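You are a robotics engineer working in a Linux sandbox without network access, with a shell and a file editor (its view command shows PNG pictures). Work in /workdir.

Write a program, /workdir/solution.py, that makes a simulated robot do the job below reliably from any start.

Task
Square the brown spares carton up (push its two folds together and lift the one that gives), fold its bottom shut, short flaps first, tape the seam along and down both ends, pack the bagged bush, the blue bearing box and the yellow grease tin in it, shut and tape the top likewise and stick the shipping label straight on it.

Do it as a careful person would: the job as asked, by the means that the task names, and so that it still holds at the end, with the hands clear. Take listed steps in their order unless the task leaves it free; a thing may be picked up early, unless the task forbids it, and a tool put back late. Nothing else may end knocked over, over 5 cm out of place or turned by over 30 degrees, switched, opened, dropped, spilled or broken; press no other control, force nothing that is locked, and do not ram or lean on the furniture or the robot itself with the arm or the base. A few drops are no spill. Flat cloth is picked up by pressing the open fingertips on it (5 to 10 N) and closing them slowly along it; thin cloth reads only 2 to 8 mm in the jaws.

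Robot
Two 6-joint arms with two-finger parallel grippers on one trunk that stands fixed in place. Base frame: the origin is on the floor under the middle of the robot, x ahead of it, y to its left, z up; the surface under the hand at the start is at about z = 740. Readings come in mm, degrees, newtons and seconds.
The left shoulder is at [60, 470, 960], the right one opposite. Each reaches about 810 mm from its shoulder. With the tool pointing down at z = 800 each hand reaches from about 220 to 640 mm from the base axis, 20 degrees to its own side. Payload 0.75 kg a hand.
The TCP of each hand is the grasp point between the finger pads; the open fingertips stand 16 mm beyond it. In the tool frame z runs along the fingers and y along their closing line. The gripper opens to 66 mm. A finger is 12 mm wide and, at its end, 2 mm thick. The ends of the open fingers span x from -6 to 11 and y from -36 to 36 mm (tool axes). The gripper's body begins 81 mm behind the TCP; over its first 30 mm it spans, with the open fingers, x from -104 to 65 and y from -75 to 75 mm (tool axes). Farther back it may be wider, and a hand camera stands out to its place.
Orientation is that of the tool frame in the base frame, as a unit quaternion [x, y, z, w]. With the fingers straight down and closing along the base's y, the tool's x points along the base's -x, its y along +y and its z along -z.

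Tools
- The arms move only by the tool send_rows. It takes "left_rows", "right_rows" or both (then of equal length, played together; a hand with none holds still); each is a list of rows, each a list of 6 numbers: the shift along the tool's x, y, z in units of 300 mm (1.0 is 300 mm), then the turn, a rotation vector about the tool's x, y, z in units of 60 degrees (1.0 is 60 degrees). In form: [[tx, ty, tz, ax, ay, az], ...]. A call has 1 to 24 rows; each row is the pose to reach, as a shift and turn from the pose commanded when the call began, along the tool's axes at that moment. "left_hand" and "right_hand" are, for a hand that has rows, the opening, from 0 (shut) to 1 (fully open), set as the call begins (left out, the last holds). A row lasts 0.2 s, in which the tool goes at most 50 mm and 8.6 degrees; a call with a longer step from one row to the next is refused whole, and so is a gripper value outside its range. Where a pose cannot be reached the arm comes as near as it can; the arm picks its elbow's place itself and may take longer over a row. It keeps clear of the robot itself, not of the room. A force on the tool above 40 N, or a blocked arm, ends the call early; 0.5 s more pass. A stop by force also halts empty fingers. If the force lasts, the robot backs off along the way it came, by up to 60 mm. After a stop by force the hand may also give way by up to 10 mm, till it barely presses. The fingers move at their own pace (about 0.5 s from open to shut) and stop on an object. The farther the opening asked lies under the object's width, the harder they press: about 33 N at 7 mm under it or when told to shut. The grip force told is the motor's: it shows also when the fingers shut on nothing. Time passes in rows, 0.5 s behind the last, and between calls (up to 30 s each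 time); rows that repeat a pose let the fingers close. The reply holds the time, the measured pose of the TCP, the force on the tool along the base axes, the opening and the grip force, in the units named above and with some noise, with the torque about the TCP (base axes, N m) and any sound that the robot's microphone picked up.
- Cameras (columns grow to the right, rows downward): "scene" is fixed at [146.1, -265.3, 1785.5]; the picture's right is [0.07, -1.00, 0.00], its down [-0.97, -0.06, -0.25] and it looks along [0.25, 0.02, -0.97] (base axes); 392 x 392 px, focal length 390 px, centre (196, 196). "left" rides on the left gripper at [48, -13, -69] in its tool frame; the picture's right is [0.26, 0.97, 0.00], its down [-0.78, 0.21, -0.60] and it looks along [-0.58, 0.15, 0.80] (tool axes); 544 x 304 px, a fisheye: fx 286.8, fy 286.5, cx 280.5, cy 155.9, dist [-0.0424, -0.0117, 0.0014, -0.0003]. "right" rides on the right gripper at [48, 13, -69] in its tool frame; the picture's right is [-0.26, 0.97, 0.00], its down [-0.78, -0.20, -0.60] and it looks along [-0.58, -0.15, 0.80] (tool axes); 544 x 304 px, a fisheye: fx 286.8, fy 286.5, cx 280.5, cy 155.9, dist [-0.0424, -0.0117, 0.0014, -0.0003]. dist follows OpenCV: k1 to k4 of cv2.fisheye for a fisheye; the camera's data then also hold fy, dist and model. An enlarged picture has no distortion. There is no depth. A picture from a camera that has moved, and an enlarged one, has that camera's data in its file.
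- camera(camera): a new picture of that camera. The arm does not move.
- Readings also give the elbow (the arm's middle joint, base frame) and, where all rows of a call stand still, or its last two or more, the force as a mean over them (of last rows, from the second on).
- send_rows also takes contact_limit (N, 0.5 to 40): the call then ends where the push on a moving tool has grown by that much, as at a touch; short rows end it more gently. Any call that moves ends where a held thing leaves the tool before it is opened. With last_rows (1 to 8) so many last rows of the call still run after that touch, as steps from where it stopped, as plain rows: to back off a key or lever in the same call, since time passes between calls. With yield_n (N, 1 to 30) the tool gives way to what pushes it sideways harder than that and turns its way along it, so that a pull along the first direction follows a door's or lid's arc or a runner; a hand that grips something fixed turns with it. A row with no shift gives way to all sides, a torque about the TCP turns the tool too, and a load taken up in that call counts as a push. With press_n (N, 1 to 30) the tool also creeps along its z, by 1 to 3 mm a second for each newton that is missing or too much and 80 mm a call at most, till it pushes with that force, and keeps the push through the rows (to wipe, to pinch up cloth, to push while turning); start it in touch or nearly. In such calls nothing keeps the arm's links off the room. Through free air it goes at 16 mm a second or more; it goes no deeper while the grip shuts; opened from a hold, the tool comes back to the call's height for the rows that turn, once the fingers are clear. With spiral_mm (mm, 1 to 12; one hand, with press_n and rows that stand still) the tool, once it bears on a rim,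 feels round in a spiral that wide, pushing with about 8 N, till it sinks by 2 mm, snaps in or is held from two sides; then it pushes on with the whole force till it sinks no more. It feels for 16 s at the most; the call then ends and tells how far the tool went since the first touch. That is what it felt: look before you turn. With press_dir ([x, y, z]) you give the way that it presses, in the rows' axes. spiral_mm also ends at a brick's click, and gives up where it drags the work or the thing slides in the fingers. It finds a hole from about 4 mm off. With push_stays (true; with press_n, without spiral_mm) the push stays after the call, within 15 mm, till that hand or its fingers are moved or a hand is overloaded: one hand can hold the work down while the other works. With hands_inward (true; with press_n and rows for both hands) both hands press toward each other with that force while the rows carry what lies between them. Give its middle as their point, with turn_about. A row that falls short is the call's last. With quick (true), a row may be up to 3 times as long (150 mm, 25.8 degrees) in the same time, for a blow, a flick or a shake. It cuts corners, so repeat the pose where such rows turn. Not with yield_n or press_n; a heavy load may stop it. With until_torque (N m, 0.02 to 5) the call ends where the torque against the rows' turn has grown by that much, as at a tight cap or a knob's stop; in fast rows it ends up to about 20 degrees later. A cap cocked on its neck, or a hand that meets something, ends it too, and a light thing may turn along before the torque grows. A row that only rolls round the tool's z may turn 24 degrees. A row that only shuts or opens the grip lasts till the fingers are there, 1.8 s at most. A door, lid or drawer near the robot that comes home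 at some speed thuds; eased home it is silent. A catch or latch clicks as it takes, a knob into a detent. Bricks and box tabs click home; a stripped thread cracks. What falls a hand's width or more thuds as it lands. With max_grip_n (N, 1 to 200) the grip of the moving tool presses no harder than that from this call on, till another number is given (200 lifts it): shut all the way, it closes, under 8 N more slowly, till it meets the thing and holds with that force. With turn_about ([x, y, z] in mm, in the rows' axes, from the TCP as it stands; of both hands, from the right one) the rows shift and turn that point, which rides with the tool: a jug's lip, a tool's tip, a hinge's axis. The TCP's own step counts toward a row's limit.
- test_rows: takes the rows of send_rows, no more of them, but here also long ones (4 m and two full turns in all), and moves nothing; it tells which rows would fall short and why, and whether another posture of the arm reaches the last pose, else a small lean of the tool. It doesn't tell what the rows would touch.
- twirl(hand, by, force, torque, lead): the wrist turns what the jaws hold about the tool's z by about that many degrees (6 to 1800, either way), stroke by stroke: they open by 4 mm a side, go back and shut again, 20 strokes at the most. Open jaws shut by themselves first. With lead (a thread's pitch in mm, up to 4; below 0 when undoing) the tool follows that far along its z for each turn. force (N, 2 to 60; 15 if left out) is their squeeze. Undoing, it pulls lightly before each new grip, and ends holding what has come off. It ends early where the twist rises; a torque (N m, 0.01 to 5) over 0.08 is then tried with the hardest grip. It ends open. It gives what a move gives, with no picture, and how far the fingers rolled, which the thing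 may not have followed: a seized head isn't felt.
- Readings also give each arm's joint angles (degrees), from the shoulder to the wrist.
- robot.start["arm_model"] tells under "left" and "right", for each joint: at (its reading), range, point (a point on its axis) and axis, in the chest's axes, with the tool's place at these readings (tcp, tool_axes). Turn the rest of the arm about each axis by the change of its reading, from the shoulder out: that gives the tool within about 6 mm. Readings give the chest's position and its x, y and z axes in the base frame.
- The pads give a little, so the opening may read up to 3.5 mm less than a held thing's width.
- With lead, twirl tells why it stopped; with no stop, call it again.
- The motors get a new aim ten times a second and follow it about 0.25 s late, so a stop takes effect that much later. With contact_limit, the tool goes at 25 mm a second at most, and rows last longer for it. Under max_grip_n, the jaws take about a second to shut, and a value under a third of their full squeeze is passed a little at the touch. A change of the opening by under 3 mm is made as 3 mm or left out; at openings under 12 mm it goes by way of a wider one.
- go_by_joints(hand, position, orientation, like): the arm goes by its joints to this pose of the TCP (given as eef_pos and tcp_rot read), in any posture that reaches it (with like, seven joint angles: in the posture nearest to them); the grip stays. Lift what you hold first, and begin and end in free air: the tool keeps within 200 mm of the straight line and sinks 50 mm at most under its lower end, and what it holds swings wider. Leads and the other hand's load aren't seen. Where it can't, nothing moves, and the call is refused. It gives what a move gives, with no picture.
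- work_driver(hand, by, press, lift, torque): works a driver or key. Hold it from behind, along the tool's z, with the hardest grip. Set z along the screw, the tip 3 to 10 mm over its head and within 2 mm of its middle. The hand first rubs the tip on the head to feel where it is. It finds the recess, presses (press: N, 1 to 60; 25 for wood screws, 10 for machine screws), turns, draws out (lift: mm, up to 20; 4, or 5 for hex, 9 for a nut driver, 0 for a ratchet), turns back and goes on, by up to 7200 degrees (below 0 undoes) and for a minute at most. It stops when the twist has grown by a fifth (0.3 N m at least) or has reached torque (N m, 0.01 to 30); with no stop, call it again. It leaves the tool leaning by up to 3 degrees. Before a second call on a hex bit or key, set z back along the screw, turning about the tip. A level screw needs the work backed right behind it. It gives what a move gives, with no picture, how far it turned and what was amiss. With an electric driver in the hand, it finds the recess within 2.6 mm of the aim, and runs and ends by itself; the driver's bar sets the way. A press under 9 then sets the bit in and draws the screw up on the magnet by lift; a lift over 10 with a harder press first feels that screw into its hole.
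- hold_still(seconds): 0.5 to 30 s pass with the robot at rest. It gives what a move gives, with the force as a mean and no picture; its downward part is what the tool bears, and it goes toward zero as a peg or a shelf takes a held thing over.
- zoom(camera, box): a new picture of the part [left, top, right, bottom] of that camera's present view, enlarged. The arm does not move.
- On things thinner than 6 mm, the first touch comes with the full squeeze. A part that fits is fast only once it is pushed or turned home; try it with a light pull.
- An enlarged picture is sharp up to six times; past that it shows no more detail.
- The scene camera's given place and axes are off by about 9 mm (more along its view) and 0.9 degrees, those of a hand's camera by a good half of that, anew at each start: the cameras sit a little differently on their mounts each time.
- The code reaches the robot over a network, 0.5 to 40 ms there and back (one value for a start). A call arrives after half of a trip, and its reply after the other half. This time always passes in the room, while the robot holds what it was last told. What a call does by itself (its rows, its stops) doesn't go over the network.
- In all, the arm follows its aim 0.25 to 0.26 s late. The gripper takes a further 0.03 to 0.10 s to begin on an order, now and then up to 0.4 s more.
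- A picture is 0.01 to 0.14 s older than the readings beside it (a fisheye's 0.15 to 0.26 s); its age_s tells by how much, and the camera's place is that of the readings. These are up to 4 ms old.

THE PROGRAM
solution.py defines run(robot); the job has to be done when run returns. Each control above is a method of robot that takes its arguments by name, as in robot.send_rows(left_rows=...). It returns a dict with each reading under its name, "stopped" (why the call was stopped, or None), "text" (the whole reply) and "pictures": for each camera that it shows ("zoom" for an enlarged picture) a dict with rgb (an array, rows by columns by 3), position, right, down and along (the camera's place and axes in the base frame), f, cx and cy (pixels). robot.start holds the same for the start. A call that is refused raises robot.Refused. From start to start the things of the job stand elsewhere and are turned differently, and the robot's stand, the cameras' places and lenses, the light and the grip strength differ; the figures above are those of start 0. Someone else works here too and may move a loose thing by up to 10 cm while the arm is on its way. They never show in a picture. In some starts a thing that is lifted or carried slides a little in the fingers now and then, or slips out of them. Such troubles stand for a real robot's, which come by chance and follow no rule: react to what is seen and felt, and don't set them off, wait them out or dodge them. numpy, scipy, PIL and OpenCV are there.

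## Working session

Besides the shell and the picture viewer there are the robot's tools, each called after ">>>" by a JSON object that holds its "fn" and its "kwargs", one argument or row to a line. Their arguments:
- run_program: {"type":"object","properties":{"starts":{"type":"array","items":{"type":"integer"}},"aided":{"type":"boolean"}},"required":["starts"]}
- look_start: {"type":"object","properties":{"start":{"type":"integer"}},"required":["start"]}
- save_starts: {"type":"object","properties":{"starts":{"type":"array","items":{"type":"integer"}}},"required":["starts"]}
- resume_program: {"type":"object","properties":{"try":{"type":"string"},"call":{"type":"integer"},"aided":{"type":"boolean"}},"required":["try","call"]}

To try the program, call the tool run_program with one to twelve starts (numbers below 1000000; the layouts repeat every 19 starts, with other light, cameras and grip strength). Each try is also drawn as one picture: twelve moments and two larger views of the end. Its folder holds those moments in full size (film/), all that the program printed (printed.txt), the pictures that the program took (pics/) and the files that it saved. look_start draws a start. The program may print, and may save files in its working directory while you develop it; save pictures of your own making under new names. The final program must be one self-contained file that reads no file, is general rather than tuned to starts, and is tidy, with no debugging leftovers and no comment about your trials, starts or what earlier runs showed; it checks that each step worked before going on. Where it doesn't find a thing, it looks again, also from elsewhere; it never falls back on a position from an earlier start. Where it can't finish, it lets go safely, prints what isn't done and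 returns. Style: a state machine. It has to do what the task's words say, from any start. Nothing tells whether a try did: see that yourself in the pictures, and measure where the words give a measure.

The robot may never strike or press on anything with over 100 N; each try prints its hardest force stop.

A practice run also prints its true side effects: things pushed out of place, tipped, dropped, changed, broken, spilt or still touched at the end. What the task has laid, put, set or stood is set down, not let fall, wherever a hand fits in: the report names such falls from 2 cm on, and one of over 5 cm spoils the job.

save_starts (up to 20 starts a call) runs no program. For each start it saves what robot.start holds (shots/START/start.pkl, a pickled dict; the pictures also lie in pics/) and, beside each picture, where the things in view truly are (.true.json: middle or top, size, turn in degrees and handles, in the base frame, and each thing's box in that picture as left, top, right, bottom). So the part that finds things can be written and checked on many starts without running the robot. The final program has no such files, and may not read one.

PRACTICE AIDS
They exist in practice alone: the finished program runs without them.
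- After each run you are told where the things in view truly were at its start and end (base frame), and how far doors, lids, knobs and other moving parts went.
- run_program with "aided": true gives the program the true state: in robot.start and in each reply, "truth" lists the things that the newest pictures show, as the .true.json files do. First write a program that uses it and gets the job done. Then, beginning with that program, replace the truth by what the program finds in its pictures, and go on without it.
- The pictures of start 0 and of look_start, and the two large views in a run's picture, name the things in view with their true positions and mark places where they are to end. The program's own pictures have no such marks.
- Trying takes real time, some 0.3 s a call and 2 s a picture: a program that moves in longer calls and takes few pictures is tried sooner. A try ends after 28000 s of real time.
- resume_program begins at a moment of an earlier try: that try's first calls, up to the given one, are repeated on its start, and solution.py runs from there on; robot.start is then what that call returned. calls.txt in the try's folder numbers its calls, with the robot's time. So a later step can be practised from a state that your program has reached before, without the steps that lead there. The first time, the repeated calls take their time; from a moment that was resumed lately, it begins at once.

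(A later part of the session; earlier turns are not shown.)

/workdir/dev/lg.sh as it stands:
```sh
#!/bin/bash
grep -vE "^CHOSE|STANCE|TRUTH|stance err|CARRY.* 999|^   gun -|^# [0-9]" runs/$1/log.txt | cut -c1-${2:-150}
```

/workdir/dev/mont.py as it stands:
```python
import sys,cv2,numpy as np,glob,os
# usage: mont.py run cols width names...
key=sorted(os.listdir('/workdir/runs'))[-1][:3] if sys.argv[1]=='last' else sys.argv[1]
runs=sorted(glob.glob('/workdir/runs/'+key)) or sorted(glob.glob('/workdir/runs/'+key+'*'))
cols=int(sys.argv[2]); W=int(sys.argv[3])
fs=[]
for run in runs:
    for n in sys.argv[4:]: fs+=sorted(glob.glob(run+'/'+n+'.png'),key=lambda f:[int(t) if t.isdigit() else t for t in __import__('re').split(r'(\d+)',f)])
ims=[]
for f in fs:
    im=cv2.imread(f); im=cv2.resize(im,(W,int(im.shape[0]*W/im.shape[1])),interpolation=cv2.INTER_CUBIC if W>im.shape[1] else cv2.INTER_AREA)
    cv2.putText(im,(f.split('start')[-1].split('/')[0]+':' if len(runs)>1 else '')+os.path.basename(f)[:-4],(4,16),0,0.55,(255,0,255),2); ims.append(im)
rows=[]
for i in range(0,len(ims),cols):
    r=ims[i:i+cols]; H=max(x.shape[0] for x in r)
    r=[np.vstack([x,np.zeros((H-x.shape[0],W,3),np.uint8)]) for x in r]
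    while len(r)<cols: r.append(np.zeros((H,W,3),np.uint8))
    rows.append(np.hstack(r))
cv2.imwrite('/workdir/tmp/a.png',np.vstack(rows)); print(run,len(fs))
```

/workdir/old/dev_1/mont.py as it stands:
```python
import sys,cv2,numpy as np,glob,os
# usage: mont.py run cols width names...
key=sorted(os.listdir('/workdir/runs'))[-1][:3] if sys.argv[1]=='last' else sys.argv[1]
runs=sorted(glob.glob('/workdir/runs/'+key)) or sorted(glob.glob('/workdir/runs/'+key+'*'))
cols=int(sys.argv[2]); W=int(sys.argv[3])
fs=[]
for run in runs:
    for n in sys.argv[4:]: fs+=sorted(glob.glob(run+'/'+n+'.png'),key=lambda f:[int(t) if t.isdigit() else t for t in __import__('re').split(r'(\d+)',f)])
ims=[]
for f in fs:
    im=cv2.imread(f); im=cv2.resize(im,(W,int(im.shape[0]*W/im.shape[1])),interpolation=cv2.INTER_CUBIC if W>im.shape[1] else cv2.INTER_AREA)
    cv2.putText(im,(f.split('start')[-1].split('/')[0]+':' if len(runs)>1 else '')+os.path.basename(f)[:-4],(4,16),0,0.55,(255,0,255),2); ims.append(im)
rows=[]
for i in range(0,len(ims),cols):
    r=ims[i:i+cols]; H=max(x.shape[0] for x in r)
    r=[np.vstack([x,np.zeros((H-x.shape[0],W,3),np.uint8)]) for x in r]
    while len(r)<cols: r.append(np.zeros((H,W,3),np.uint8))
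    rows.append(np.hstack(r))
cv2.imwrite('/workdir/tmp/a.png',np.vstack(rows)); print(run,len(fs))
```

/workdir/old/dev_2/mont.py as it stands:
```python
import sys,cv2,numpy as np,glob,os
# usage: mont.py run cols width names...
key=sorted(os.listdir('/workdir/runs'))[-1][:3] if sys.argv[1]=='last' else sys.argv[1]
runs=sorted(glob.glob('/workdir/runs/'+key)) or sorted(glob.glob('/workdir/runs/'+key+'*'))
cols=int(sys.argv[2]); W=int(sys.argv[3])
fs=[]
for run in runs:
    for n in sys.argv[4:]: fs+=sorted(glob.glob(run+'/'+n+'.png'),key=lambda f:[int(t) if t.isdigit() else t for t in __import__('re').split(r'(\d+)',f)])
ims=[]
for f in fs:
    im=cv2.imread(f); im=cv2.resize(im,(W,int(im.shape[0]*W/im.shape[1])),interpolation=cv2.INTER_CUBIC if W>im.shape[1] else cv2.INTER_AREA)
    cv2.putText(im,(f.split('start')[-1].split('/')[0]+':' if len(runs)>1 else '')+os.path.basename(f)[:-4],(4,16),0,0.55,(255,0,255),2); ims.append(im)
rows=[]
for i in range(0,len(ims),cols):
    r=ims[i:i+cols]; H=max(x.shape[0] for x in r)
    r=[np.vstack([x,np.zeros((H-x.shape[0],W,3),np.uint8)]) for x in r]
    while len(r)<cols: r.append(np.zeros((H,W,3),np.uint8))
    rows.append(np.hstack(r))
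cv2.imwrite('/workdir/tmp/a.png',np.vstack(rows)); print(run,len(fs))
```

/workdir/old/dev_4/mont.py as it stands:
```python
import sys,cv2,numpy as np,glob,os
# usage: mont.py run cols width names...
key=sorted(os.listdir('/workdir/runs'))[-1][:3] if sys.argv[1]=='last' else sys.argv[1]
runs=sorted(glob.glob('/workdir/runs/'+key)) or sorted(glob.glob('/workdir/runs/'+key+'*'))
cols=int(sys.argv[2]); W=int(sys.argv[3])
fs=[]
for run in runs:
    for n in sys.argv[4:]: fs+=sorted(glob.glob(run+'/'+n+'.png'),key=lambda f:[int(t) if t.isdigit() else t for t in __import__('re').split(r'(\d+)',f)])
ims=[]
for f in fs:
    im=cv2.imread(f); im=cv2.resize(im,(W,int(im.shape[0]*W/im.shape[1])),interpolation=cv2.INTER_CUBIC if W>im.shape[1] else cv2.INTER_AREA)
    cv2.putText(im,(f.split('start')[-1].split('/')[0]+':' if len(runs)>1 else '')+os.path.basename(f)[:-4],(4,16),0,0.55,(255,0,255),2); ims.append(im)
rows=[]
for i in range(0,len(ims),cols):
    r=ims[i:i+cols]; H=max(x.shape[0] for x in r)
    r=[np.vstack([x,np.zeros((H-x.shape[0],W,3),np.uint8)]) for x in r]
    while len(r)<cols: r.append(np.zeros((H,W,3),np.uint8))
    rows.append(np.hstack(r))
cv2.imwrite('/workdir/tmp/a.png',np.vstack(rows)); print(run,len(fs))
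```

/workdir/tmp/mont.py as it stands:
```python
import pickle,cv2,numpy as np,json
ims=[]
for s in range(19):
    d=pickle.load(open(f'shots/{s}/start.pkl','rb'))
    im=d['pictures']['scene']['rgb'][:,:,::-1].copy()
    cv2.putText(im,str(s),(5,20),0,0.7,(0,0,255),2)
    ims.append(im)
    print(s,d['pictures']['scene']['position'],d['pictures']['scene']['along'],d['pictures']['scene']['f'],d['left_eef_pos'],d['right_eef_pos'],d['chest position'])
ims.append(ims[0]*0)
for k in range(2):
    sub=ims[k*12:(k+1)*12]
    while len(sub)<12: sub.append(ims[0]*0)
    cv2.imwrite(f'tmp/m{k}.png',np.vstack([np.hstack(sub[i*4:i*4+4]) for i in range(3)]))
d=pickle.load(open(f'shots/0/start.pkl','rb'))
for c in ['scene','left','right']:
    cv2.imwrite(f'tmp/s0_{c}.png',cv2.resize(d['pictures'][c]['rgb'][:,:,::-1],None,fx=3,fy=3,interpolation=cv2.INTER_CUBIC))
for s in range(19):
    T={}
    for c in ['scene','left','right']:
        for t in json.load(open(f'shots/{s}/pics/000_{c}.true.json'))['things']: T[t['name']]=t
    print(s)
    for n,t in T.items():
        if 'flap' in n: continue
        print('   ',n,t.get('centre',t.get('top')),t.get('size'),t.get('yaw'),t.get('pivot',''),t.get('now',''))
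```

View /workdir/tmp/a.png

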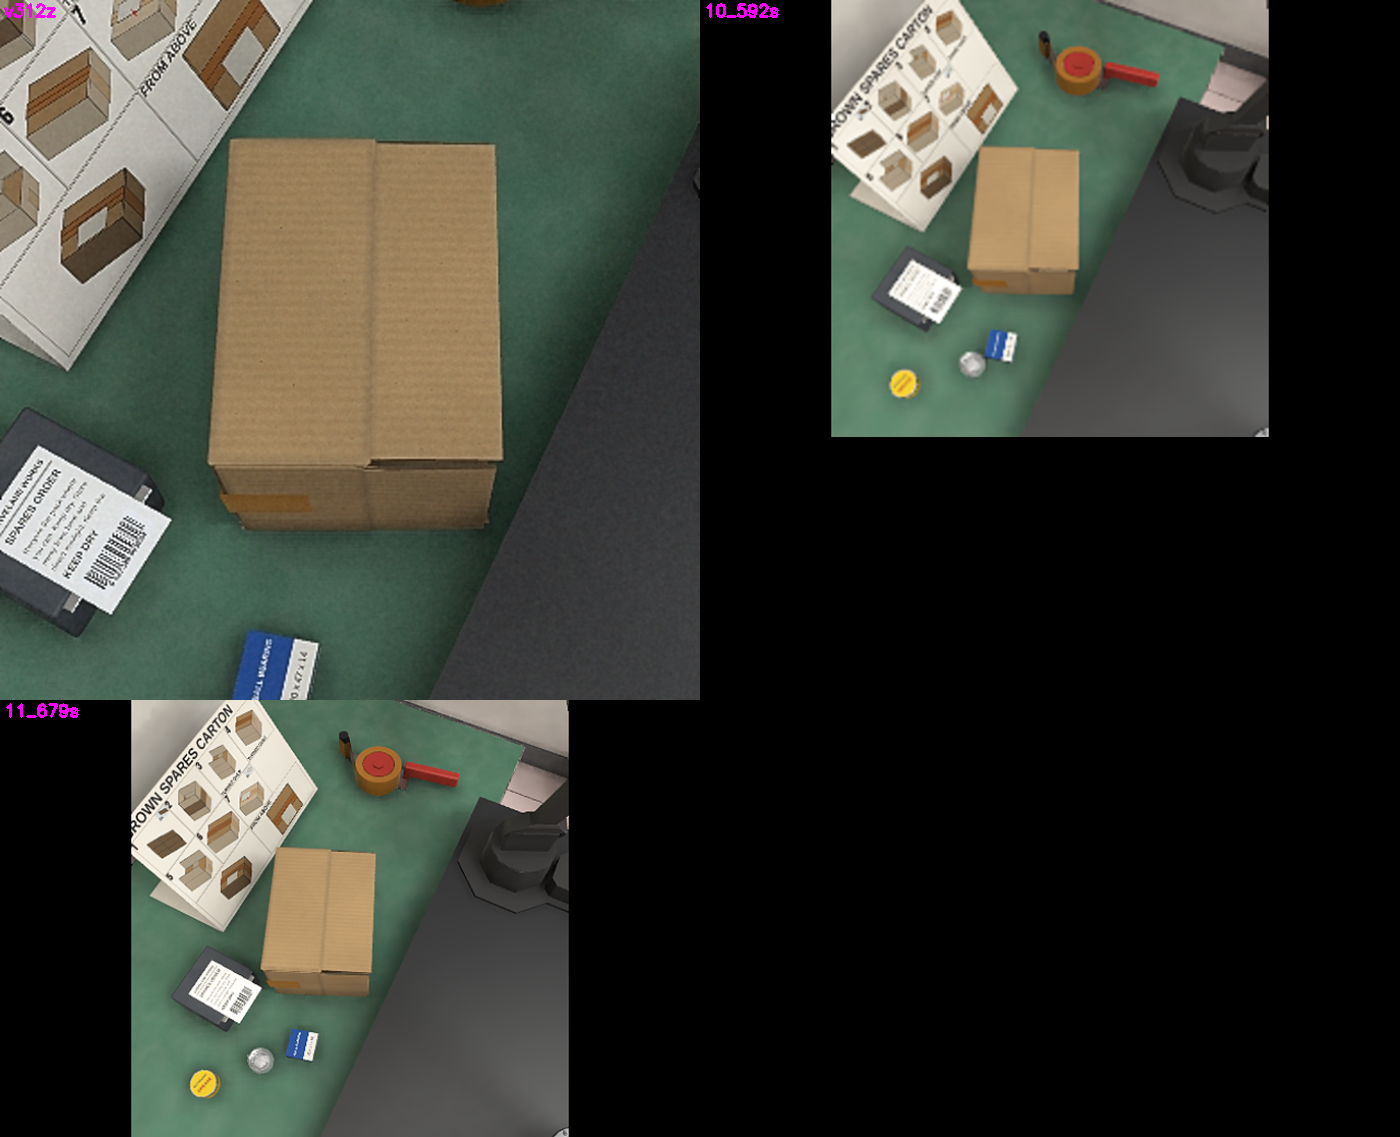

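```bash
cd /workdir && sed -n 1,330p dev/p7_act.py
```

```text
# ---------------------------------------------------------------- squaring the carton
# The flat carton's frame lies on the table under its front wall's middle. Its folds are at y = 120 and y = -290.

SIDE = {'left': 1, 'right': -1}
LEFT_FOLD, RIGHT_FOLD = LENGTH / 2, -LENGTH / 2 - WIDTH
FOLD_FINGER = V(-5.4, 0, 5)  # where the right hand's fingers meet their fold
ELBOW_ROOM = 14.0  # the least gap between a loose thing and the work
OVERBEND = 135.0  # the corner angle from which the carton springs back to square


def tips_at(point, along, closing):
    """The pose whose fingertips have their middle at the point."""
    return facing(point, along, closing) @ shift(-3, 0, -16)


def flat_frame(place):
    return level(*place[:2], TABLE, place[2])


def tube_block(place, angle):
    low, high = -LENGTH / 2 - WIDTH * max(cos(angle), 0), LENGTH / 2 - WIDTH * min(cos(angle), 0)
    height = WIDTH * sin(angle) + 2 * CARD
    return block(flat_frame(place) @ shift(0, (low + high) / 2, height / 2), 2 * OPEN_END, high - low + 2 * CARD, height)


def stop_at(flat, y, z, lean=24):
    """The left fingertips as a stop for the left fold."""
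    return flat @ shift(0, y, z) @ turn(x=-lean) @ turn(z=-90) @ DOWN @ shift(2, 0, -16)


def pusher_at(flat, y, z, lean=0):
    """The right fingers against the right fold."""
    return flat @ shift(0, y, z) @ turn(x=lean) @ turn(z=90) @ DOWN @ shift(*-FOLD_FINGER)


def pusher_on_arc(flat, angle):
    """The right fingers against the right fold of the carton that is open by this angle."""
    return pusher_at(flat, -LENGTH / 2 - WIDTH * cos(angle), WIDTH * sin(angle) + 2 * CARD,
                     np.interp(angle, [40, 80, 110, OVERBEND], [0, -25, -25, -30]))


def squaring_ways(flat, slide):
    """Each hand's way in outline, where the half open carton is slid this far to the right."""
    pushed, slid = flat @ shift(y=8), flat @ shift(y=8 - slide)
    return {'left': [stop_at(flat, LEFT_FOLD + 25, 140), stop_at(flat, LEFT_FOLD + 5, 12), stop_at(pushed, LEFT_FOLD, 8),
                     stop_at(slid, LEFT_FOLD, 8, 35), stop_at(slid, LEFT_FOLD, 11, 50), stop_at(slid, LEFT_FOLD + 70, 90, 50)],
            'right': [pusher_at(flat, RIGHT_FOLD - 25, 180), pusher_at(flat, RIGHT_FOLD - 12, 14), pusher_on_arc(pushed, 45),
                      *(pusher_on_arc(slid, angle) for angle in (45, 80, 110, OVERBEND))]}


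def squaring_sweep(place, slide):
    """Balls that fill the room which carton and hands take in the squaring."""
    flat, slid = flat_frame(place), flat_frame(place) @ shift(y=8 - slide)
    frames = [(flat, FLAT), (flat @ shift(y=8), 45), (slid, 45), (slid, 90), (slid, OVERBEND)]
    ways = squaring_ways(flat, slide)
    return np.vstack([carried(frame @ TUBES[angle][0], TUBES[angle][1]) for frame, angle in frames]
                     + [hand_hull(T, 36) for T in ways['left'][1:5] + ways['right'][1:2]])


TUBES = {angle: (shift(z=-TABLE) @ lying(0, 0, 0, angle), skin(panels(angle).reshape(4, 2, 3, 4, 3)[:, 1].reshape(-1, 4, 3), 45))
         for angle in (FLAT, 45, 90, OVERBEND)}


def drag_sweep(place, goal):
    pose, points = TUBES[FLAT]
    return np.vstack([carried(flat_frame(place + (goal - place) * t) @ pose, points) for t in (0.25, 0.5, 0.75, 1)])


def drag_room(place, blocks):
    """How near the flat carton may come to the blocks when it is dragged from this place."""
    return min(gap(drag_sweep(place, place), blocks), 15) - 5


def plan_squaring(rig, place, table, blocks, loose):
    """Where the flat carton has to be dragged for the squaring, and how far it is then slid when half open.

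    The loose things (each with a price and its blocks) can be moved out of the way."""
    blocks, pose, points = [TRUNK, *blocks], *TUBES[FLAT]
    least, options = drag_room(place, blocks), []
    for goal in [place] + [V(*goal) for goal in itertools.product(range(300, 441, 10), range(-265, -39, 10), {0, 10, place[2]})]:
        flat = flat_frame(goal)
        if (norm((apply(flat, Y * LEFT_FOLD) - SHOULDER['left'])[:2]) < 665 and inside(table, carried(flat @ pose, points)).min() > -25
                and gap(drag_sweep(place, goal), blocks) > least):
            effort = 40 * (goal is not place) + norm(goal[:2] - place[:2]) / 3 + 15 * (abs(goal[2] - place[2]) > 3) + abs(goal[2] - place[2])
            options += [(effort + slide / 4, goal, slide) for slide in range(0, 136, 5 if goal is place else 45)]
    best = np.inf, None
    for cost, goal, slide in sorted(options, key=lambda option: option[0]):
        if cost > best[0] - 28:
            break
        sweep, spare = squaring_sweep(goal, slide), 6 * (goal is not place)  # a drag misses its goal by a little
        room = gap(sweep, blocks) - spare
        cost += 3 * max(0, 25 - room) + sum(price for price, parts in loose if gap(sweep, parts) - spare < ELBOW_ROOM)
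        if room > 2 and cost < best[0] - 28:
            cost += sum(rate(rig.arm[hand], way, blocks, 36)[0] for hand, way in squaring_ways(flat_frame(goal), slide or spare).items()) / 2
            if cost < best[0]:
                best = cost, (goal, slide)
                note = round(room), round(cost)  # DEV
    expect(best[1], 'there is no room to square the carton')
    say('PLAN', place, '->', *best[1], 'room, cost', note)  # DEV
    return best[1]


def plan_drag(rig, place, goal, blocks):
    """Each hand's way and its first joints, to draw the flat carton to the goal; None if there are none.

    The right fingertips press on the carton; to turn it, the left ones help."""
    start, end = flat_frame(place), flat_frame(goal)
    options = {'right': [(0, -WIDTH / 2, lean, 0, flip) for lean in (0, 20) for flip in (1, -1)]}
    if abs(goal[2] - place[2]) > 3:
        options = {'left': itertools.product((0, -35, -70), (75, 50, 25), (30, 42, 54), (-65,), (1,)),
                   'right': [(0, -190, lean, 0, flip) for lean in (0, 20) for flip in (1, -1)]}

    def make(x, y, lean, toward, flip):
        tips = shift(x, y) @ turn(z=toward) @ tips_at(Z * (12 + 5 * sin(lean)), V(sin(lean), 0, -cos(lean)), flip * Y)
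        return [shift(z=z) @ frame @ tips for frame, z in ((start, 80), (start, 15), (start, 0), (end, 0), (end, 20), (end, 80))]

    best = {hand: best_of(rig.arm[hand], make, options[hand], blocks) for hand in options}
    say('CHOSE drag', goal, *[(round(min(c, 999)), o) for c, o, q in best.values()])  # DEV
    if all(q is not None for _, _, q in best.values()) and gap(drag_sweep(place, goal), blocks) > drag_room(place, blocks):
        return {hand: (make(*option), q) for hand, (_, option, q) in best.items()}
    return None


def drag_flat(rig, place, goal, blocks):
    """Draw the flat carton to the goal, or to a stop on the way there; returns where it should now lie."""
    halfway = (place + goal)[:2] / 2
    stops = goal, V(*halfway, goal[2]), V(*place[:2], goal[2]), V(*halfway, place[2])
    stop, plan = next(((stop, plan) for stop in stops if (plan := plan_drag(rig, place, stop, blocks))), (None, None))
    expect(plan, 'the arms find no clear way to drag the carton')
    ways = {hand: way for hand, (way, _) in plan.items()}
    for hand, (_, q) in plan.items():
        travel(rig, hand, q, blocks)
    rig.move({hand: way[1] for hand, way in ways.items()}, grip=dict.fromkeys(ways, 66))
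    rig.move({hand: way[2] for hand, way in ways.items()}, step=6)
    rig.stay(ways, push=dict.fromkeys(ways, -8 * Z))
    legs = {hand: (way[3] - way[2])[:3, 3] for hand, way in ways.items()}
    rig.move({hand: [way[3]] * 3 for hand, way in ways.items()}, step=8, swing=2,
             push={hand: 3 * leg / max(norm(leg), 4) - 8 * Z for hand, leg in legs.items()})
    rig.settle(ways, 3.5)
    show(rig, 'dragged', ways)  # DEV
    rig.stay(ways, 2, push=dict.fromkeys(ways, -6 * Z))
    rig.move({hand: way[4] for hand, way in ways.items()}, step=8, push=dict.fromkeys(ways, NO_PUSH))
    rig.move({hand: way[5] for hand, way in ways.items()})
    return stop


def pop_open(rig, flat):
    """Push the flat carton's folds together and lift the right one; returns its frame as the fingers felt it."""
    def corner(hand):
        return apply(inv(flat) @ rig.pose(hand), V(-2, 0, 16) if hand == 'left' else FOLD_FINGER)

    def together(force, down):
        return {hand: flat[:3, :3] @ V(0, -SIDE[hand] * force, -down[i]) for i, hand in enumerate(HANDS)}

    rig.move({'left': stop_at(flat, LEFT_FOLD + 5, 14), 'right': pusher_at(flat, RIGHT_FOLD - 12, 24)}, step=25, grip=dict.fromkeys(HANDS, 36))
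    rig.settle(HANDS)
    rig.move({'left': stop_at(flat, LEFT_FOLD + 5, 2), 'right': pusher_at(flat, RIGHT_FOLD - 12, 14)}, step=4)
    floor = min(corner('left')[2] - 1, 5)
    rig.move({'left': stop_at(flat, LEFT_FOLD + 5, floor), 'right': pusher_at(flat, RIGHT_FOLD + 13, 14)}, step=4, push={'left': -6 * Z})
    left, right = (corner(hand)[1] for hand in HANDS)
    say('   folds', corner('left'), corner('right'))  # DEV
    rig.move({'left': [stop_at(flat, left, floor)] * 4, 'right': pusher_at(flat, right, 14)}, push=together(8, (6, 0)))
    rig.move({'right': pusher_at(flat, right, 28)}, step=6)
    rig.stay(HANDS, 6, push=together(20, (7, 1)))
    say('   20N', corner('left'), corner('right'))  # DEV
    rig.move({'right': pusher_at(flat, right + 3, 74)}, step=6)
    for force in (24, 27, 30):
        say('   up', corner('left'), corner('right'))  # DEV
        if corner('left')[1] - corner('right')[1] < left - right - 13:
            return flat @ shift(y=right - RIGHT_FOLD)
        rig.stay(HANDS, 2, push=together(force, (6, force / 7)))
    raise Trouble('neither fold of the carton gives')


def square_carton(rig, place, angle, slide, blocks):
    """Open the carton that lies at this corner angle and bend it past square, so that it stays; returns its new place."""
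    flat = flat_frame(place)
    for hand, way in squaring_ways(flat, slide).items():
        travel(rig, hand, choose(rig.arm[hand], lambda: way, [()], blocks, 36)[1], blocks + [tube_block(place, angle)])

    def toward(force, down=0):
        return flat[:3, :3] @ V(0, force, -down)

    def arc(first, last):
        return [pusher_on_arc(flat, a) for a in np.linspace(first, last, int(abs(last - first) / 7) + 2)[1:]]

    if angle < 15:
        flat, angle = pop_open(rig, flat), 25
        rig.move({'left': [rig.aim('left')] * 2, 'right': pusher_on_arc(flat, angle)}, push={'left': toward(-5, 6), 'right': toward(5, 1)})
    else:
        low = shift(z=-20) @ pusher_on_arc(flat, angle)
        rig.move({'left': stop_at(flat, LEFT_FOLD + 8, 10), 'right': shift(*toward(-30)) @ low}, step=20, grip=dict.fromkeys(HANDS, 36))
        rig.move({'left': stop_at(flat, LEFT_FOLD, 6), 'right': low}, step=8)
    middle = max(angle, 45)
    rig.move({'left': stop_at(flat, LEFT_FOLD, 6), 'right': arc(angle, middle)}, step=15, push={'left': toward(-2), 'right': toward(2)})
    flat = flat @ shift(y=-slide)
    rig.move({'left': stop_at(flat, LEFT_FOLD, 8, 35), 'right': pusher_on_arc(flat, middle)}, step=12)
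    rig.move({'left': stop_at(flat, LEFT_FOLD, 11, 50), 'right': pusher_on_arc(flat, max(middle, 65))}, step=12, push={'left': toward(-3), 'right': toward(3)})
    rig.move({'right': arc(max(middle, 65), 98)}, step=15, push={'right': toward(3, 2)})
    rig.stay(['right'], push={'right': toward(3, 9)})
    show(rig, '98')  # DEV
    rig.move({'left': stop_at(flat, LEFT_FOLD + 70, 90, 50)}, step=20, push={'left': NO_PUSH})
    travel(rig, 'left', parked(rig.arm['left']), blocks + [tube_block(V(*flat[:2, 3], place[2]), 98)])
    show(rig, 'alone', ['right'])  # DEV
    rig.move({'right': arc(98, OVERBEND)}, step=15, push={'right': toward(1, 5)})
    show(rig, '135', ['right'])  # DEV
    rig.stay(['right'], 6, push={'right': toward(14, 24)})
    show(rig, 'pressed', ['right'])  # DEV
    rig.stay(['right'], push={'right': toward(1, 3)})
    rig.move({'right': arc(OVERBEND, 45)}, step=12, push={'right': NO_PUSH})
    return V(*flat[:2, 3], place[2])


# ---------------------------------------------------------------- handling the squared carton

# x, y and yaw of stances at which the left hand reaches the far flap and the right one the seam's left end; the best first
STANCES = [(355, -185, 29), (370, -185, 30), (350, -205, 27), (338, -195, 26), (385, -185, 31), (375, -165, 32), (365, -215, 31),
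           (335, -200, 23), (400, -180, 32), (322, -200, 23), (325, -215, 21)]
STANDING_UP, TURNING_OVER = ((OPEN_END, BACK, BACK), 90, (0, 30)), ((BACK, OPEN_END, SHUT_END), 180, (0, -30))  # see plan_turn
TURNING_JAWS = {'left': 0, 'right': 50}
TAG = {}  # DEV


def carton_block(stance, height):
    return block(stance @ shift(z=height / 2), 2 * BACK, 2 * END, height)


def open_carton(stance, height):
    """The walls with their upright flaps, as obstacles."""
    middle = stance @ shift(z=height / 2)
    return [block(middle @ shift(*side * V(x, y)), *size, height) for side in (1, -1)
            for x, y, size in (((WIDTH + CARD) / 2, 0, (CARD, LENGTH)), (0, (LENGTH + CARD) / 2, (WIDTH, CARD)))]


def work_room(stance):
    """Balls that fill the room which the work at the standing carton takes on the table."""
    return np.pad(grid(stance @ shift(z=20), 2 * BACK + 30, 2 * END + 110, 20).reshape(-1, 3), ((0, 0), (0, 1)))


def plan_stance(rig, table, blocks):
    """Where the carton should stand, so that it has room and the hands can turn it."""
    best = np.inf, None
    for rank, (x, y, yaw) in enumerate(STANCES):
        stance = level(x, y, TABLE, yaw)
        points = grid(stance @ shift(z=50), 2 * BACK, 2 * END, 11).reshape(-1, 3)
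        cost = (3 * rank + 3 * max(0, 30 - gap(points, [TRUNK, *blocks])) + 3 * max(0, 15 - gap(work_room(stance), blocks))
                + 1.5 * max(0, 10 - inside(table, points).min()))
        for start, turning in ((level(x - 15, y - 50), STANDING_UP), (stance, TURNING_OVER)):
            if cost < best[0]:
                cost += sum(entry[0] - 25 for entry in plan_turn(rig, start, stance, *turning, blocks).values()) / 2
        if cost < best[0]:
            best = cost, stance
    expect(best[1] is not None, 'there is no room to stand the carton up')
    say('STANCE plan', best[1][:2, 3], round(heading(best[1])), round(best[0]))  # DEV
    return best[1]


def plan_turn(rig, start, end, extents, angle, spot, blocks):
    """For each hand the cost, the way and its first joints, to turn the carton about its length from one stance to another.

    The right hand's two fingertips turn it; the left hand's shut fingers roll along as its bearing.
    At the start the carton reaches this far back, down and up from its walls' middle;
    the hands take it at the spot, given as x and z from that middle."""
    back, down, up = extents
    points = skin(box_faces((-back, -END, -down), (back, END, up)))
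    shares, swing = np.linspace(0, 1, max(int(abs(angle) / 15), 3) + 1), wrap(heading(end) - heading(start))
    frames = []
    for t in shares:
        T = level(*start[:2, 3] * (1 - t) + end[:2, 3] * t, 0, heading(start) + swing * t) @ turn(y=angle * t)
        T[2, 3] = TABLE - carried(T, points)[:, 2].min()
        frames.append(T)
    lifts = [next((lift for lift in range(20, 110, 10) if gap(carried(shift(z=lift) @ T, points), [TRUNK, *blocks]) > 12), 20) for T in frames]
    lifts = np.maximum(ndimage.maximum_filter1d(lifts, 3) - 10, np.maximum(lifts, 20 + 10 * sin(180 * shares)))
    frames, shares = frames[:1] + [shift(z=lift) @ T for lift, T in zip(lifts, frames)] + frames[-1:], np.r_[0, shares, 1]

    def whole(hand, way):
        before, after = (shift(*frames[i][:3, 1] * SIDE[hand] * 25) @ way[i] for i in (0, -1))
        return [shift(z=70) @ before, before] + way + [after, shift(z=70) @ after]

    def bearing_way(lean, aside, roll):
        hand = turn(z=heading(start) + swing / 2 + aside) @ facing((0, 0, -2), V(0, -cos(lean), -sin(lean)), X)
        return whole('left', [shift(*apply(T, V(spot[0], END + 3 * sin(lean), spot[1]))) @ hand @ turn(z=roll - angle * t) @ shift(-3, 0, -16)
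                              for T, t in zip(frames, shares)])

    def turning_way(roll, first, last, flip):
        leans = first + (last - first) * shares
        return whole('right', [T @ tips_at(V(spot[0], -END - 5 * abs(sin(lean)), spot[1]),
                                           Y * cos(lean) - V(sin(roll), 0, cos(roll)) * sin(lean), flip * V(cos(roll), 0, -sin(roll)))
                               for T, lean in zip(frames, leans)])

    if angle > 135:
        turnings = [(roll, first, -last, flip) for roll in (0, -15, 15) for first, last in ((15, 25), (25, 30), (28, 36)) for flip in (1, -1)]
    else:
        turnings = [(roll - angle / 2, lean, lean, flip) for roll in (15, 0, -15, -28) for lean in (15, 23, 30) for flip in (1, -1)]
    plan = {}
    for hand, make, options in (('left', bearing_way, itertools.product((22, 30), (0, -15), range(0, 360, 45))), ('right', turning_way, turnings)):
        cost, option, q = best_of(rig.arm[hand], make, options, blocks, TURNING_JAWS[hand])
        plan[hand] = cost, make(*option), q
        TAG[hand] = option  # DEV
    return plan


def turn_carton(rig, start, end, extents, angle, spot, blocks):
    """Squeeze the carton by its end walls, turn it as planned and set it down."""
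    plan, (back, down, up) = plan_turn(rig, start, end, extents, angle, spot, blocks), extents
    expect(all(q is not None for _, _, q in plan.values()), 'the arms find no clear way to turn the carton')
    say('CHOSE turn', *[(round(c), TAG[h], q.round()) for h, (c, w, q) in plan.items()])  # DEV
    ways = {hand: way for hand, (_, way, _) in plan.items()}
    rig.grip(TURNING_JAWS, 2)
    for hand in HANDS:
        travel(rig, hand, plan[hand][2], blocks + [block(start @ shift(z=(down + up) / 2), 2 * back, 2 * END, down + up)])

    def squeeze(stance, force):
        return {hand: -SIDE[hand] * force * stance[:3, 1] for hand in HANDS}

    rig.move({hand: ways[hand][1] for hand in HANDS})
    rig.move({hand: ways[hand][2] for hand in HANDS}, step=8)
    rig.stay(HANDS, 4, push=squeeze(start, 14))
    show(rig, 'squeeze')  # DEV
    span = sum(SIDE[hand] * (rig.pose(hand) - rig.aim(hand))[:3, 3] @ start[:3, 1] for hand in HANDS)
    expect(abs(span) < 16, 'the hands do not feel the carton between them')
    rig.move({hand: ways[hand][3:-3] for hand in HANDS}, step=16, swing=4.5, push=squeeze(end, 14))
    show(rig, 'turned')  # DEV
    rig.move({hand: shift(z=-2) @ ways[hand][-3] for hand in HANDS}, step=6)
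    rig.stay(HANDS, 2, push=squeeze(end, 0))
    rig.move({hand: ways[hand][-2:] for hand in HANDS}, step=20)
```

```bash
cd /workdir && cat dev/p6_find.py; sed -n 165,209p dev/p3_see.py
```

```text
# ---------------------------------------------------------------- finding things
# A stance is a pose on the table under the standing carton's middle: x across the seam, y along it to the left.
# The pose of a thing to pack lies under its middle, the label's in its middle with x away from the robot.
# The gun's lies in its roll's middle: x runs to the roller's end, z is up while it lies on the table.

BOX, TIN, BUSH = 'blue bearing box', 'yellow grease tin', 'bagged bush'
ITEMS = {BUSH: (42, 40), BOX: (52, 22), TIN: (50, 30)}  # width, height
LABEL, FEEDER_HEIGHT = V(114, 76), 75.0
GUN_LEVEL = TABLE + 29
GUN_HUB, GUN_ROLL = drum_faces(35.8, 23.4, 24.2), drum_faces(53.1, -24, 24.6)
GUN_RED = np.vstack([GUN_HUB, box_faces((-189, -37.5, -14), (-61.3, -16.5, 13.5))])  # hub and handle
ROOM = shift(450, -250, 0), 760, 1400  # where the table may be: middle, length, width


def share_in(values, inner, outer, step):
    """For each place of a grid, the mean of the values in a ring round it."""
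    reach = int(outer / step)
    distance = np.hypot(*np.mgrid[-reach:reach + 1, -reach:reach + 1]) * step
    ring = (distance >= inner) & (distance <= outer)
    return cv2.filter2D(values, -1, ring / ring.sum(), borderType=cv2.BORDER_CONSTANT)


def find_table(views):
    """The table's outline, from the mat that these pictures show."""
    points = grid(shift(z=TABLE) @ ROOM[0], *ROOM[1:], 8)
    mat = opened(np.any([view.at(points, 'mat') > 0.5 for view in views], axis=0))
    mat &= patches(grown(mat, 7))[0]
    return cv2.convexHull(points[mat][:, :2].astype(np.float32))[:, 0].astype(float)


def inside(outline, points):
    """How far each point lies inside a convex outline."""
    along = np.roll(outline, -1, 0) - outline
    inward = np.c_[-along[:, 1], along[:, 0]] / norm(along, axis=1, keepdims=True)
    return (np.asarray(points)[..., :2] @ inward.T - (outline * inward).sum(1)).min(-1)


def find_leaflet(view, label):
    """The foot of the white leaflet behind the carton, as points from right to left."""
    points = grid(level(700, -300), 440, 800, 5)
    white = opened(view.at(points, 'white', 'pale') > 0.5, 5) & (norm(view.project(points) - view.project(label[:3, 3]), axis=2) > 36)
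    large = np.any([part for part in patches(white) if part.sum() > 500] + [white & False], axis=0)
    strips = [points[large & (np.abs(points[..., 1] - y) < 30)] for y in range(-660, 60, 60)]
    return [V(strip[:, 0].min(), y) for strip, y in zip(strips, range(-660, 60, 60)) if len(strip)]


def leaflet_blocks(foot):
    """The leaflet that leans back from this foot line, as an obstacle."""
    if len(foot) < 2:
        return []
    foot = np.array(foot)
    front = foot[foot[:, 0] < foot[:, 0].min() + 45]
    yaw = np.clip(-bearing([1, np.polyfit(front[:, 1], front[:, 0], 1)[0]]), -15, 15) if len(front) > 3 else 0
    frame = level(front[:, 0].mean(), front[:, 1].mean(), TABLE, yaw)
    return [block(frame @ turn(y=20) @ shift(40, 0, 140), 100, max(np.ptp(front[:, 1]) + 100, 520), 300)]


def spot_item(view, name, points, allowed=True, ground='mat'):
    """The place in a grid (3 mm apart) that looks most like the thing; None if none does."""
    def share(inner, outer, *colours):
        return share_in(view.at(points, *colours), inner, outer, 3)

    sight = points.mean((0, 1)) - view.pose[:3, 3]
    radius, slant = ITEMS[name][0] / 2, min(ITEMS[name][1] / 2 * norm(sight[:2]) / abs(sight[2]), 30)
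    ring = radius + 9 + 0.7 * slant, radius + 20 + 0.7 * slant
    if name == BUSH:
        like = (share(0, radius, 'pale') > 0.3) & (share(0, 45, 'blue', 'yellow') < 0.02) & (share(*ring, 'pale') < 0.2)
    else:
        like = share(0, radius, 'blue' if name == BOX else 'yellow') > 0.15
    score = share(0, radius, 'bright', 'blue') * (like & allowed & (share(*ring, ground) > (0.5 if name == BUSH else 0.25)))
    best = points.reshape(-1, 3)[score.argmax()]
    near = (score > score.max() - 0.1) & (norm(points - best, axis=2) < radius + 2 * slant)
    return points[near].mean(0) if score.max() > 0.45 else None


def find_item(view, name, table, near=None):
    width, height = ITEMS[name]
    area = (shift(z=TABLE) @ ROOM[0], *ROOM[1:]) if near is None else (level(*near[:2, 3]), 330, 330)
    points = grid(shift(z=height / 2) @ area[0], *area[1:], 3)
    spot = spot_item(view, name, points, inside(table, points) > 15)
    if spot is None:
        return None
    half, rays = width / 2, view.outline(['bright', 'blue'], ['mat'], 3000)
    towards = apply(inv(view.pose), spot)
    rays = rays[norm(np.cross(rays, towards), axis=1) < half + 22][:150]
    shape = box_faces((-half, -half, 0), (half, half, height)) if name == BOX else drum_faces(half, 0, height)
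    if len(rays) < 20:
        return level(*spot[:2])
    fits = []
    for yaw in (0, 30, 60) if name == BOX else (0,):
        change, _, share = robust_fit(lambda v: view.misses(rays, level(*spot[:2] + v[:2], TABLE, yaw + v[2]), shape) - v[3],
                                      (6, 6, 20 if name == BOX else 0.01, 1))
        fits.append((share, level(*spot[:2] + change[:2], TABLE, yaw + change[2])))
    share, pose = max(fits, key=lambda fit: fit[0])
    return pose if share > 0.35 else level(*spot[:2])


def find_gun(view, table):
    points = grid(shift(z=GUN_LEVEL + 25) @ ROOM[0], *ROOM[1:], 4)
    score = share_in(view.at(points, 'red'), 0, 34, 4) * (inside(table, points) > 0)
    score *= share_in(view.at(points, 'tape', 'yellow', 'card'), 39, 51, 4) > 0.25
    if score.max() < 0.5:
        return None
    hub = points.reshape(-1, 3)[score.argmax(), :2]
    handle = grid(shift(-120, -27, 5), 110, 16, 4)
    share, yaw = max((view.at(apply(level(*hub, GUN_LEVEL, yaw), handle), 'red').mean(), yaw) for yaw in range(-180, 180, 3))
    if share < 0.4:
        return None
    rays = view.outline(['red'], ['mat', 'tape', 'yellow'], 200)
    change, _, share = robust_fit(lambda v: view.misses(rays, level(*hub + v[:2], GUN_LEVEL, yaw + v[2]), GUN_RED) - v[3], (8, 8, 5, 0.7))
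    return level(*hub + change[:2], GUN_LEVEL, yaw + change[2]) if share > 0.4 else None


def gun_in_hand(view, tool, grip):
    """The hand's pose on the gun, from the hub and the roll that its camera shows; None if they are not near."""
    parts = []
    for rays, shape in ((view.outline(['red'], most=3000), GUN_HUB), (view.outline(['tape', 'card'], ['mat', 'pale'], 3000), GUN_ROLL)):
        parts.append((rays[np.abs(view.misses(rays, tool @ inv(grip), shape)) < 50][:100], shape))
    if len(parts[0][0]) < 50:
        return None
    change, _, share = robust_fit(lambda v: np.concatenate([view.misses(rays, tool @ small(v) @ inv(grip), shape) for rays, shape in parts]),
                                  (4, 1.5, 3, 1, 8, 1.5), 30)
    return grip @ inv(small(change)) if share > 0.4 else None


def find_label(view, frame, length, width):
    """The label, where it lies in the xy plane of the frame."""
    for step in (3, 1):
        points = grid(np.eye(4), length, width, step)
        white = ndimage.binary_fill_holes(opened(grown(view.at(apply(frame, points), 'white') > 0.4, 3), 1))
        found = [rectangle(points[part]) for part in patches(opened(white, 24 // step))]
        found = [(middle, yaw + 90 * (size[0] < size[1])) for middle, size, yaw in found
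                 if np.abs(np.sort(size)[::-1] - 2 * step - LABEL).max() < 6 + 3 * step]
        if not found:
            return None
        frame, length, width = frame @ level(*found[0][0], 0, wrap(found[0][1], 180)), 160, 120
    return frame


def find_tube(view, place, angles):
    """x, y, yaw and corner angle of the carton that lies near this place; None if it is not seen."""
    rays, fits = view.card_outline(), []
    for angle in angles:
        guess = V(*place[:3], angle)
        change, _, share = robust_fit(lambda v: view.misses(rays, lying(*guess + v), panels(angle + v[3])), (25, 25, 6, 15), 30)
        fits.append((share, guess + change))
    share, found = max(fits, key=lambda fit: fit[0])
    return found if share > 0.55 and len(rays) > 100 else None


def find_stance(view, guess, top, folds):
    """The stance of the carton that stands near the guess with its upper flaps at about these folds, or None."""
    lower = (0 if top > 150 else 90,) * 4
    rays, loose = view.card_outline(), np.where(np.less(folds, 45), 6, 0.01)

    def fit(start):
        def misses(v):
            body = start @ level(*v[:2], top - CARD - HALF_HEIGHT[1], 90 + v[2])
            return view.misses(rays, body, panels(90 + v[3], folds + v[4:], lower))
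        change, _, share = robust_fit(misses, (25, 25, 10, 3, *loose), 30)
        return share, start @ level(*change[:2], 0, change[2])

    if len(rays) < 100:
        return None
    share, stance = fit(guess)
    if share < 0.7:
        share, stance = max([(share, stance)] + [fit(guess @ level(70 * cos(a), 70 * sin(a), 0, yaw))
                                                 for a in range(0, 360, 60) for yaw in (-15, 15)], key=lambda entry: entry[0])
    say('   STANCE', stance[:2, 3], round(heading(stance), 1), 'share %.2f' % share, len(rays))  # DEV
    return stance if share > 0.5 else None


def taped(view, frame, length):
    """The share of a line along the frame's x axis that the picture shows under tape."""
    return np.mean(view.at(grid(frame, length, 24, 4), 'tape').mean(1) > 0.5)
    return x * spread, inv(H) * np.outer(spread, spread), np.sum(np.abs(e) < 1.2) / max(len(e), 1)


# ---------------------------------------------------------------- the carton's shape

LENGTH, WIDTH, CARD, FLAP = 240.0, 170.0, 3.7, 86.0
HALF_HEIGHT = (46.8, 50.8)  # of the short and of the long walls
END, BACK = LENGTH / 2 + CARD, WIDTH / 2 + CARD  # from the middle to the outer face of a short and of a long wall
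OPEN_END, SHUT_END = HALF_HEIGHT[1] + FLAP, HALF_HEIGHT[1] + CARD  # from the middle to an open and to a shut end


def panels(angle=90.0, top=(0, 0, 0, 0), bottom=(0, 0, 0, 0)):
    """Both faces of all walls and flaps: x runs along the seam, z to the top; sides left, back, right, front."""
    across = WIDTH * V(-cos(angle), sin(angle), 0)
    corners = [X * LENGTH / 2 * i + across / 2 * j for i, j in ((1, -1), (1, 1), (-1, 1), (-1, -1))]
    quads = []
    for side in range(4):
        a, b = corners[side], corners[(side + 1) % 4]
        along = unit(b - a)
        out, up = V(along[1], -along[0], 0), Z * HALF_HEIGHT[side % 2]
        for face in (0, CARD):
            quads.append(np.array([a - up, b - up, b + up, a + up]) + out * face)
            for end, fold in ((1, top[side]), (-1, bottom[side])):
                hinge = end * up + out * CARD / 2 + (out * cos(fold) + end * Z * sin(fold)) * (face - CARD / 2)
                p, q, reach = a + 3 * along + hinge, b - 3 * along + hinge, FLAP * (end * Z * cos(fold) - out * sin(fold))
                quads.append([p, q, q + reach, p + reach])
    return np.array(quads)


def lying(x, y, yaw, angle):
    """Pose of the carton that lies on its front wall, whose middle is at x, y; yaw is the way to its top."""
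    return shift(x, y, TABLE + CARD) @ turn(z=yaw) @ facing((0, 0, 0), X, Z) @ shift(*V(-cos(angle), sin(angle), 0) * WIDTH / 2)


def box_faces(low, high):
    """The six faces of a box between two corners."""
    corners = V(*itertools.product(*zip(low, high)))
    return corners[[[0, 1, 3, 2], [4, 5, 7, 6], [0, 1, 5, 4], [2, 3, 7, 6], [0, 2, 6, 4], [1, 3, 7, 5]]]


def drum_faces(radius, low, high):
    """Faces that cover an upright cylinder: overlapping strips across its ends, and its sides."""
    strips = [apply(turn(z=a), box_faces((-radius, -radius * 0.134, low), (radius, radius * 0.134, high))[[0, 1, 4, 5]])
              for a in range(0, 180, 15)]
    return np.vstack(strips)
```

```bash
cd /workdir && dev/lg.sh 073_start8 170 | grep -vE "^#[0-9]+ (squeeze|turned|98|alone|135|pressed|dragged)|^   (folds|20N|up) " | cut -c1-170 | tail -90
```

```text
== make_room #107 t 143
PLAN [ 354.7 -273.1   13.1] -> [ 340. -245.    0.] 45 room, cost (18, 194)
   ITEM blue b [377. 109.] err [-4.6  3.4] 0 z [740.0, 762.0] tilt 0
CARRY right blue bearing box 127 [ 74.  46.  64. -28.  58.  65.] [ 54.   8.  93. -27.  72.  71.]
CARRY left blue bearing box 28 [ 44.  15. 112.  12.  40. -46.] [ 48.  30.  90.   9.  47. -38.]
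ASIDE blue bearing box left [377.4 109.4] [380.  76.]
   ITEM blue b [382. 105.] err [ 0.1 -1. ] 0 z [740.0, 762.0] tilt 0
#115 at l p [385 102 767] e [ 3.1 -1.9  3.6] F [1 0 0] w 66.0 q [ 46  36  97  14  33 -47]
#120 down l p [379  74 767] e [-0.8 -1.3  6. ] F [-2  3 10] w 51.3 q [ 48  39  92  12  35 -42]
== make_room #122 t 168
PLAN [ 354.7 -273.1   13.1] -> [ 340. -245.    0.] 45 room, cost (18, 182)
== make_room #141 t 206
PLAN [ 341.9 -261.     6.9] -> [ 340. -245.    0.] 45 room, cost (18, 170)
== make_room #158 t 240
PLAN [ 341.8 -246.9    0.5] -> [ 341.8 -246.9    0.5] 40 room, cost (20, 94)
== square #160 t 240
TUBE [ 340.8 -277.9    0.7   83.9]
== stand_up #186 t 294
== fold_shorts #197 t 314
#206 shorts l p [ 315 -135  949] e [-3.   0.5  3.8] F [-1  2  3] w 29.9 q [ 69  39  62 -10  40  10]
#206 shorts r p [ 383 -244  939] e [ 0.7 -2.8 -4.2] F [ 0 -1  5] w 29.6 q [ 27  11 101  16  71  74]
== crease_shorts #207 t 331
#213 down r p [ 298 -104  922] e [-3.3  0.9 -3.2] F [-1  1  4] w 65.3 q [56 19 91  1 71 17]
#216 pinch r p [291 -86 911] e [ 2.5 -0.7 -0.5] F [-1 -3 -1] w 6.8 q [58 22 89  0 70 20]
TROUBLE crease_shorts the robot refused a move: it found no way there; nothing moved | order:244 < jump:332 < travel:714 < park:1848 < locate_carton:1880 < astray:2066 < 
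== crease_shorts #219 t 351
#223 down r p [ 409 -261  921] e [-0.6 -4.3 -3.4] F [ 1 -2  4] w 65.6 q [ 30  14  99   0  68 -10]
#226 pinch r p [ 421 -276  911] e [-1.4 -0.  -0.7] F [-3  0  2] w 6.8 q [ 28  15  99   1  66 -13]
== ready_gun #227 t 364
   GUN [ 477. -651.] 24 err [1.9 1.  0.4]
== fold_longs #232 t 370
   long 10 -> 7 12 extra [0. 0.] [85.2 11.  70. ] [-80.6  47.8  63.7]
   long 22 -> 22 25 extra [ 0.4 -0.1] [68.  10.9 64.8] [-67.2  48.2  59.1]
   long 37 -> 38 41 extra [ 0.3 -0.3] [51.5 10.4 55.4] [-52.7  48.1  49.7]
   long 53 -> 56 58 extra [ 0.  -0.4] [39.6 10.9 39.5] [-38.3  48.3  37.7]
   long 71 -> 76 75 extra [ 0.1 -0.6] [24.8 11.8 19.9] [-27.7  48.5  20.8]
   long 90 -> 92 91 extra [-0.2 -0.6] [21.4 11.7  0.8] [-20.7  48.7   1.2]
   long 90 -> 92 91 extra [-0.2 -0.6] [21.5 11.5  1.1] [-20.2  48.7   1.6]
#245 longs l p [ 359 -155  945] e [-0.3  1.4 -1.8] F [-1 -1  9] w 0.0 q [ 67  45  55 -16  34  15]
#245 longs r p [ 316 -165  945] e [ 1.4 -0.5 -1.3] F [-1  0 10] w 0.0 q [  26   16  109   56   77 -130]
#250 hold l p [ 301 -104  946] e [ 1.8  2.4 -1.5] F [ 0  0 13] w 65.6 q [ 71  30  82 -30  24  33]
#250 hold r p [ 301 -235 1025] e [-1.3 -0.9 -1.4] F [ 2  1 -1] w 0.0 q [  16    2  111   51   91 -125]
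== take_gun #250 t 398
   GUN [ 477. -651.] 24
#258 at r p [ 421 -705  757] e [-1.5 -0.1 -0.7] F [-1  1  1] w 45.6 q [-48  34 113  62  38  50]
== tape #263 t 425
   gun in hand: roller [  1.2  -2.5 -38. ] [-4.2 -0.6  0.6  1.  13.2 -0. ]
   INHAND mid [-0.4  0.5  1.2] handle [-0.3 -0.   0.2] roller~ [-0.5  1.3  2.8] w 21.8 20.3
   gun after [-2.3 -2.  -2.8  1.5  0.7 -2.3]
== return_gun #300 t 504
#308 down r p [ 422 -707  762] e [-0.2 -2.2  3.7] F [-2  0  0] w 22.1 q [-48  34 113  62  39  50]
== check_tape #312 t 529
TAPE [100.   0.   0.]
== turn_over #322 t 540
== pack #337 t 572
   ITEM bagged [279.  43.] err [-3. -2.] 0 z [740.0, 780.0] tilt 0
CARRY right bagged bush 116 [ 85.  45.  66. -29.  69.  89.] [  37.   12.   86.   25.   96. -125.]
TROUBLE pack the bagged bush is not where it was | expect:113 < carry:1932 < pack:2184
== pack #350 t 597
   ITEM bagged [279.  43.] err [-3.2 -2.1] 0 z [740.0, 780.0] tilt 0
CARRY right bagged bush 117 [ 85.  45.  66. -29.  69.  89.] [  37.   12.   86.   25.   96. -125.]
   ITEM bagged [295.  42.] err [12.5 -3.2] 0 z [740.0, 780.0] tilt 0
#360 at r p [294  40 768] e [-1.6 -1.7 -2. ] F [ 0 -4  2] w 66.0 q [ 74  51  70 -32  56  85]
#366 down r p [ 310 -179  776] e [-1.2 -3.2  1.6] F [-3 -3 10] w 37.1 q [  36   34  104   29   60 -144]
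   ITEM bagged [ 312. -176.] err [-10.    9.5] 0 z [743.0, 789.0] tilt 6
== pack #370 t 629
   ITEM blue b [374.  79.] err [-3.8  0.7] 1 z [740.0, 762.0] tilt 0
CARRY right blue bearing box 96 [ 75.  46.  64. -28.  59.  66.] [ 54.   7.  94. -27.  72.  72.]
   ITEM blue b [376.  78.] err [-1.7  0.3] 1 z [740.0, 762.0] tilt 0
#380 at r p [373  76 762] e [-1.7 -2.2 -2. ] F [-1 -2  2] w 66.0 q [ 66  60  52 -27  53  59]
#387 down r p [ 378 -175  770] e [1.9 1.7 1.9] F [-2 -1  2] w 51.3 q [ 54  32 110 -45  38 102]
   ITEM blue b [ 378. -177.] err [-4.1 -0. ] 1 z [744.0, 770.0] tilt 3
== pack #391 t 659
   ITEM yellow [280. 149.] err [-4.3 -1.1] 0 z [740.0, 770.0] tilt 0
CARRY right yellow grease tin 119 [ 65.  35.  84.  20.  36. -44.] [ 47.  17.  80. -15. 107. 139.]
   ITEM yellow [286. 169.] err [ 2.3 18.7] 0 z [740.0, 770.0] tilt 0
#401 at r p [286 171 770] e [-0.7  2.2  3.5] F [-2 -4  1] w 66.0 q [ 67  67  37  14  51 -36]
TROUBLE pack the jaws missed the yellow grease tin | expect:113 < grasp_item:1754 < carry:1939 < pack:2184
== pack #406 t 683
   ITEM yellow [282. 149.] err [-4.1 -0.4] 0 z [740.0, 770.0] tilt 0
CARRY right yellow grease tin 118 [ 65.  35.  84.  20.  36. -44.] [ 47.  17.  80. -15. 107. 139.]
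   ITEM yellow [288. 166.] err [ 1.8 16.9] 0 z [740.0, 770.0] tilt 0
#415 at r p [288 167 768] e [-0.1  0.9  1.4] F [-2 -4  1] w 65.6 q [ 67  66  39  14  50 -36]
  STOP #422 stopped in row 4 (right hand): the held thing left the tool; the commanded pose is now the measured one
TROUBLE pack stopped in row 4 (right hand): the held thing left the tool; the commanded pose is now the measured one | order:249 < play:303 < move:278 < release_item:1762
TRAVEL right room -40 2
== pack #424 t 709
TRAVEL right room -40 2
TROUBLE pack the right arm finds no clear way there | expect:113 < travel:712 < park:1848 < locate_carton:1880 < astray:2066 < pack:2176
END t 716 calls 427 ['pack the yellow grease tin', 'shut and tape its top', 'stick the label on'] {'make_room': 1, 'crease_shorts': 1, 'pack': 4}
```

```bash
cd /workdir && ls runs/073_start8 | grep -E "^(v[34].*r|wall|seam).*png" | tr '\n' ' '; python3 dev/mont.py 073_start8 3 544 seam316 wall319 wall322 v345r v357r v398r 2>&1 | tail -1
```

```text
seam316.png v300r.png v322r.png v345r.png v356r.png v376r.png v397r.png v412r.png wall319.png wall322.png /workdir/runs/073_start8 4
```

```bash
cd /workdir && python3 dev/mont.py 073_start8 3 544 seam316 wall319 wall322 v345r v356r v397r 2>&1 | tail -1
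```

```text
/workdir/runs/073_start8 6
```

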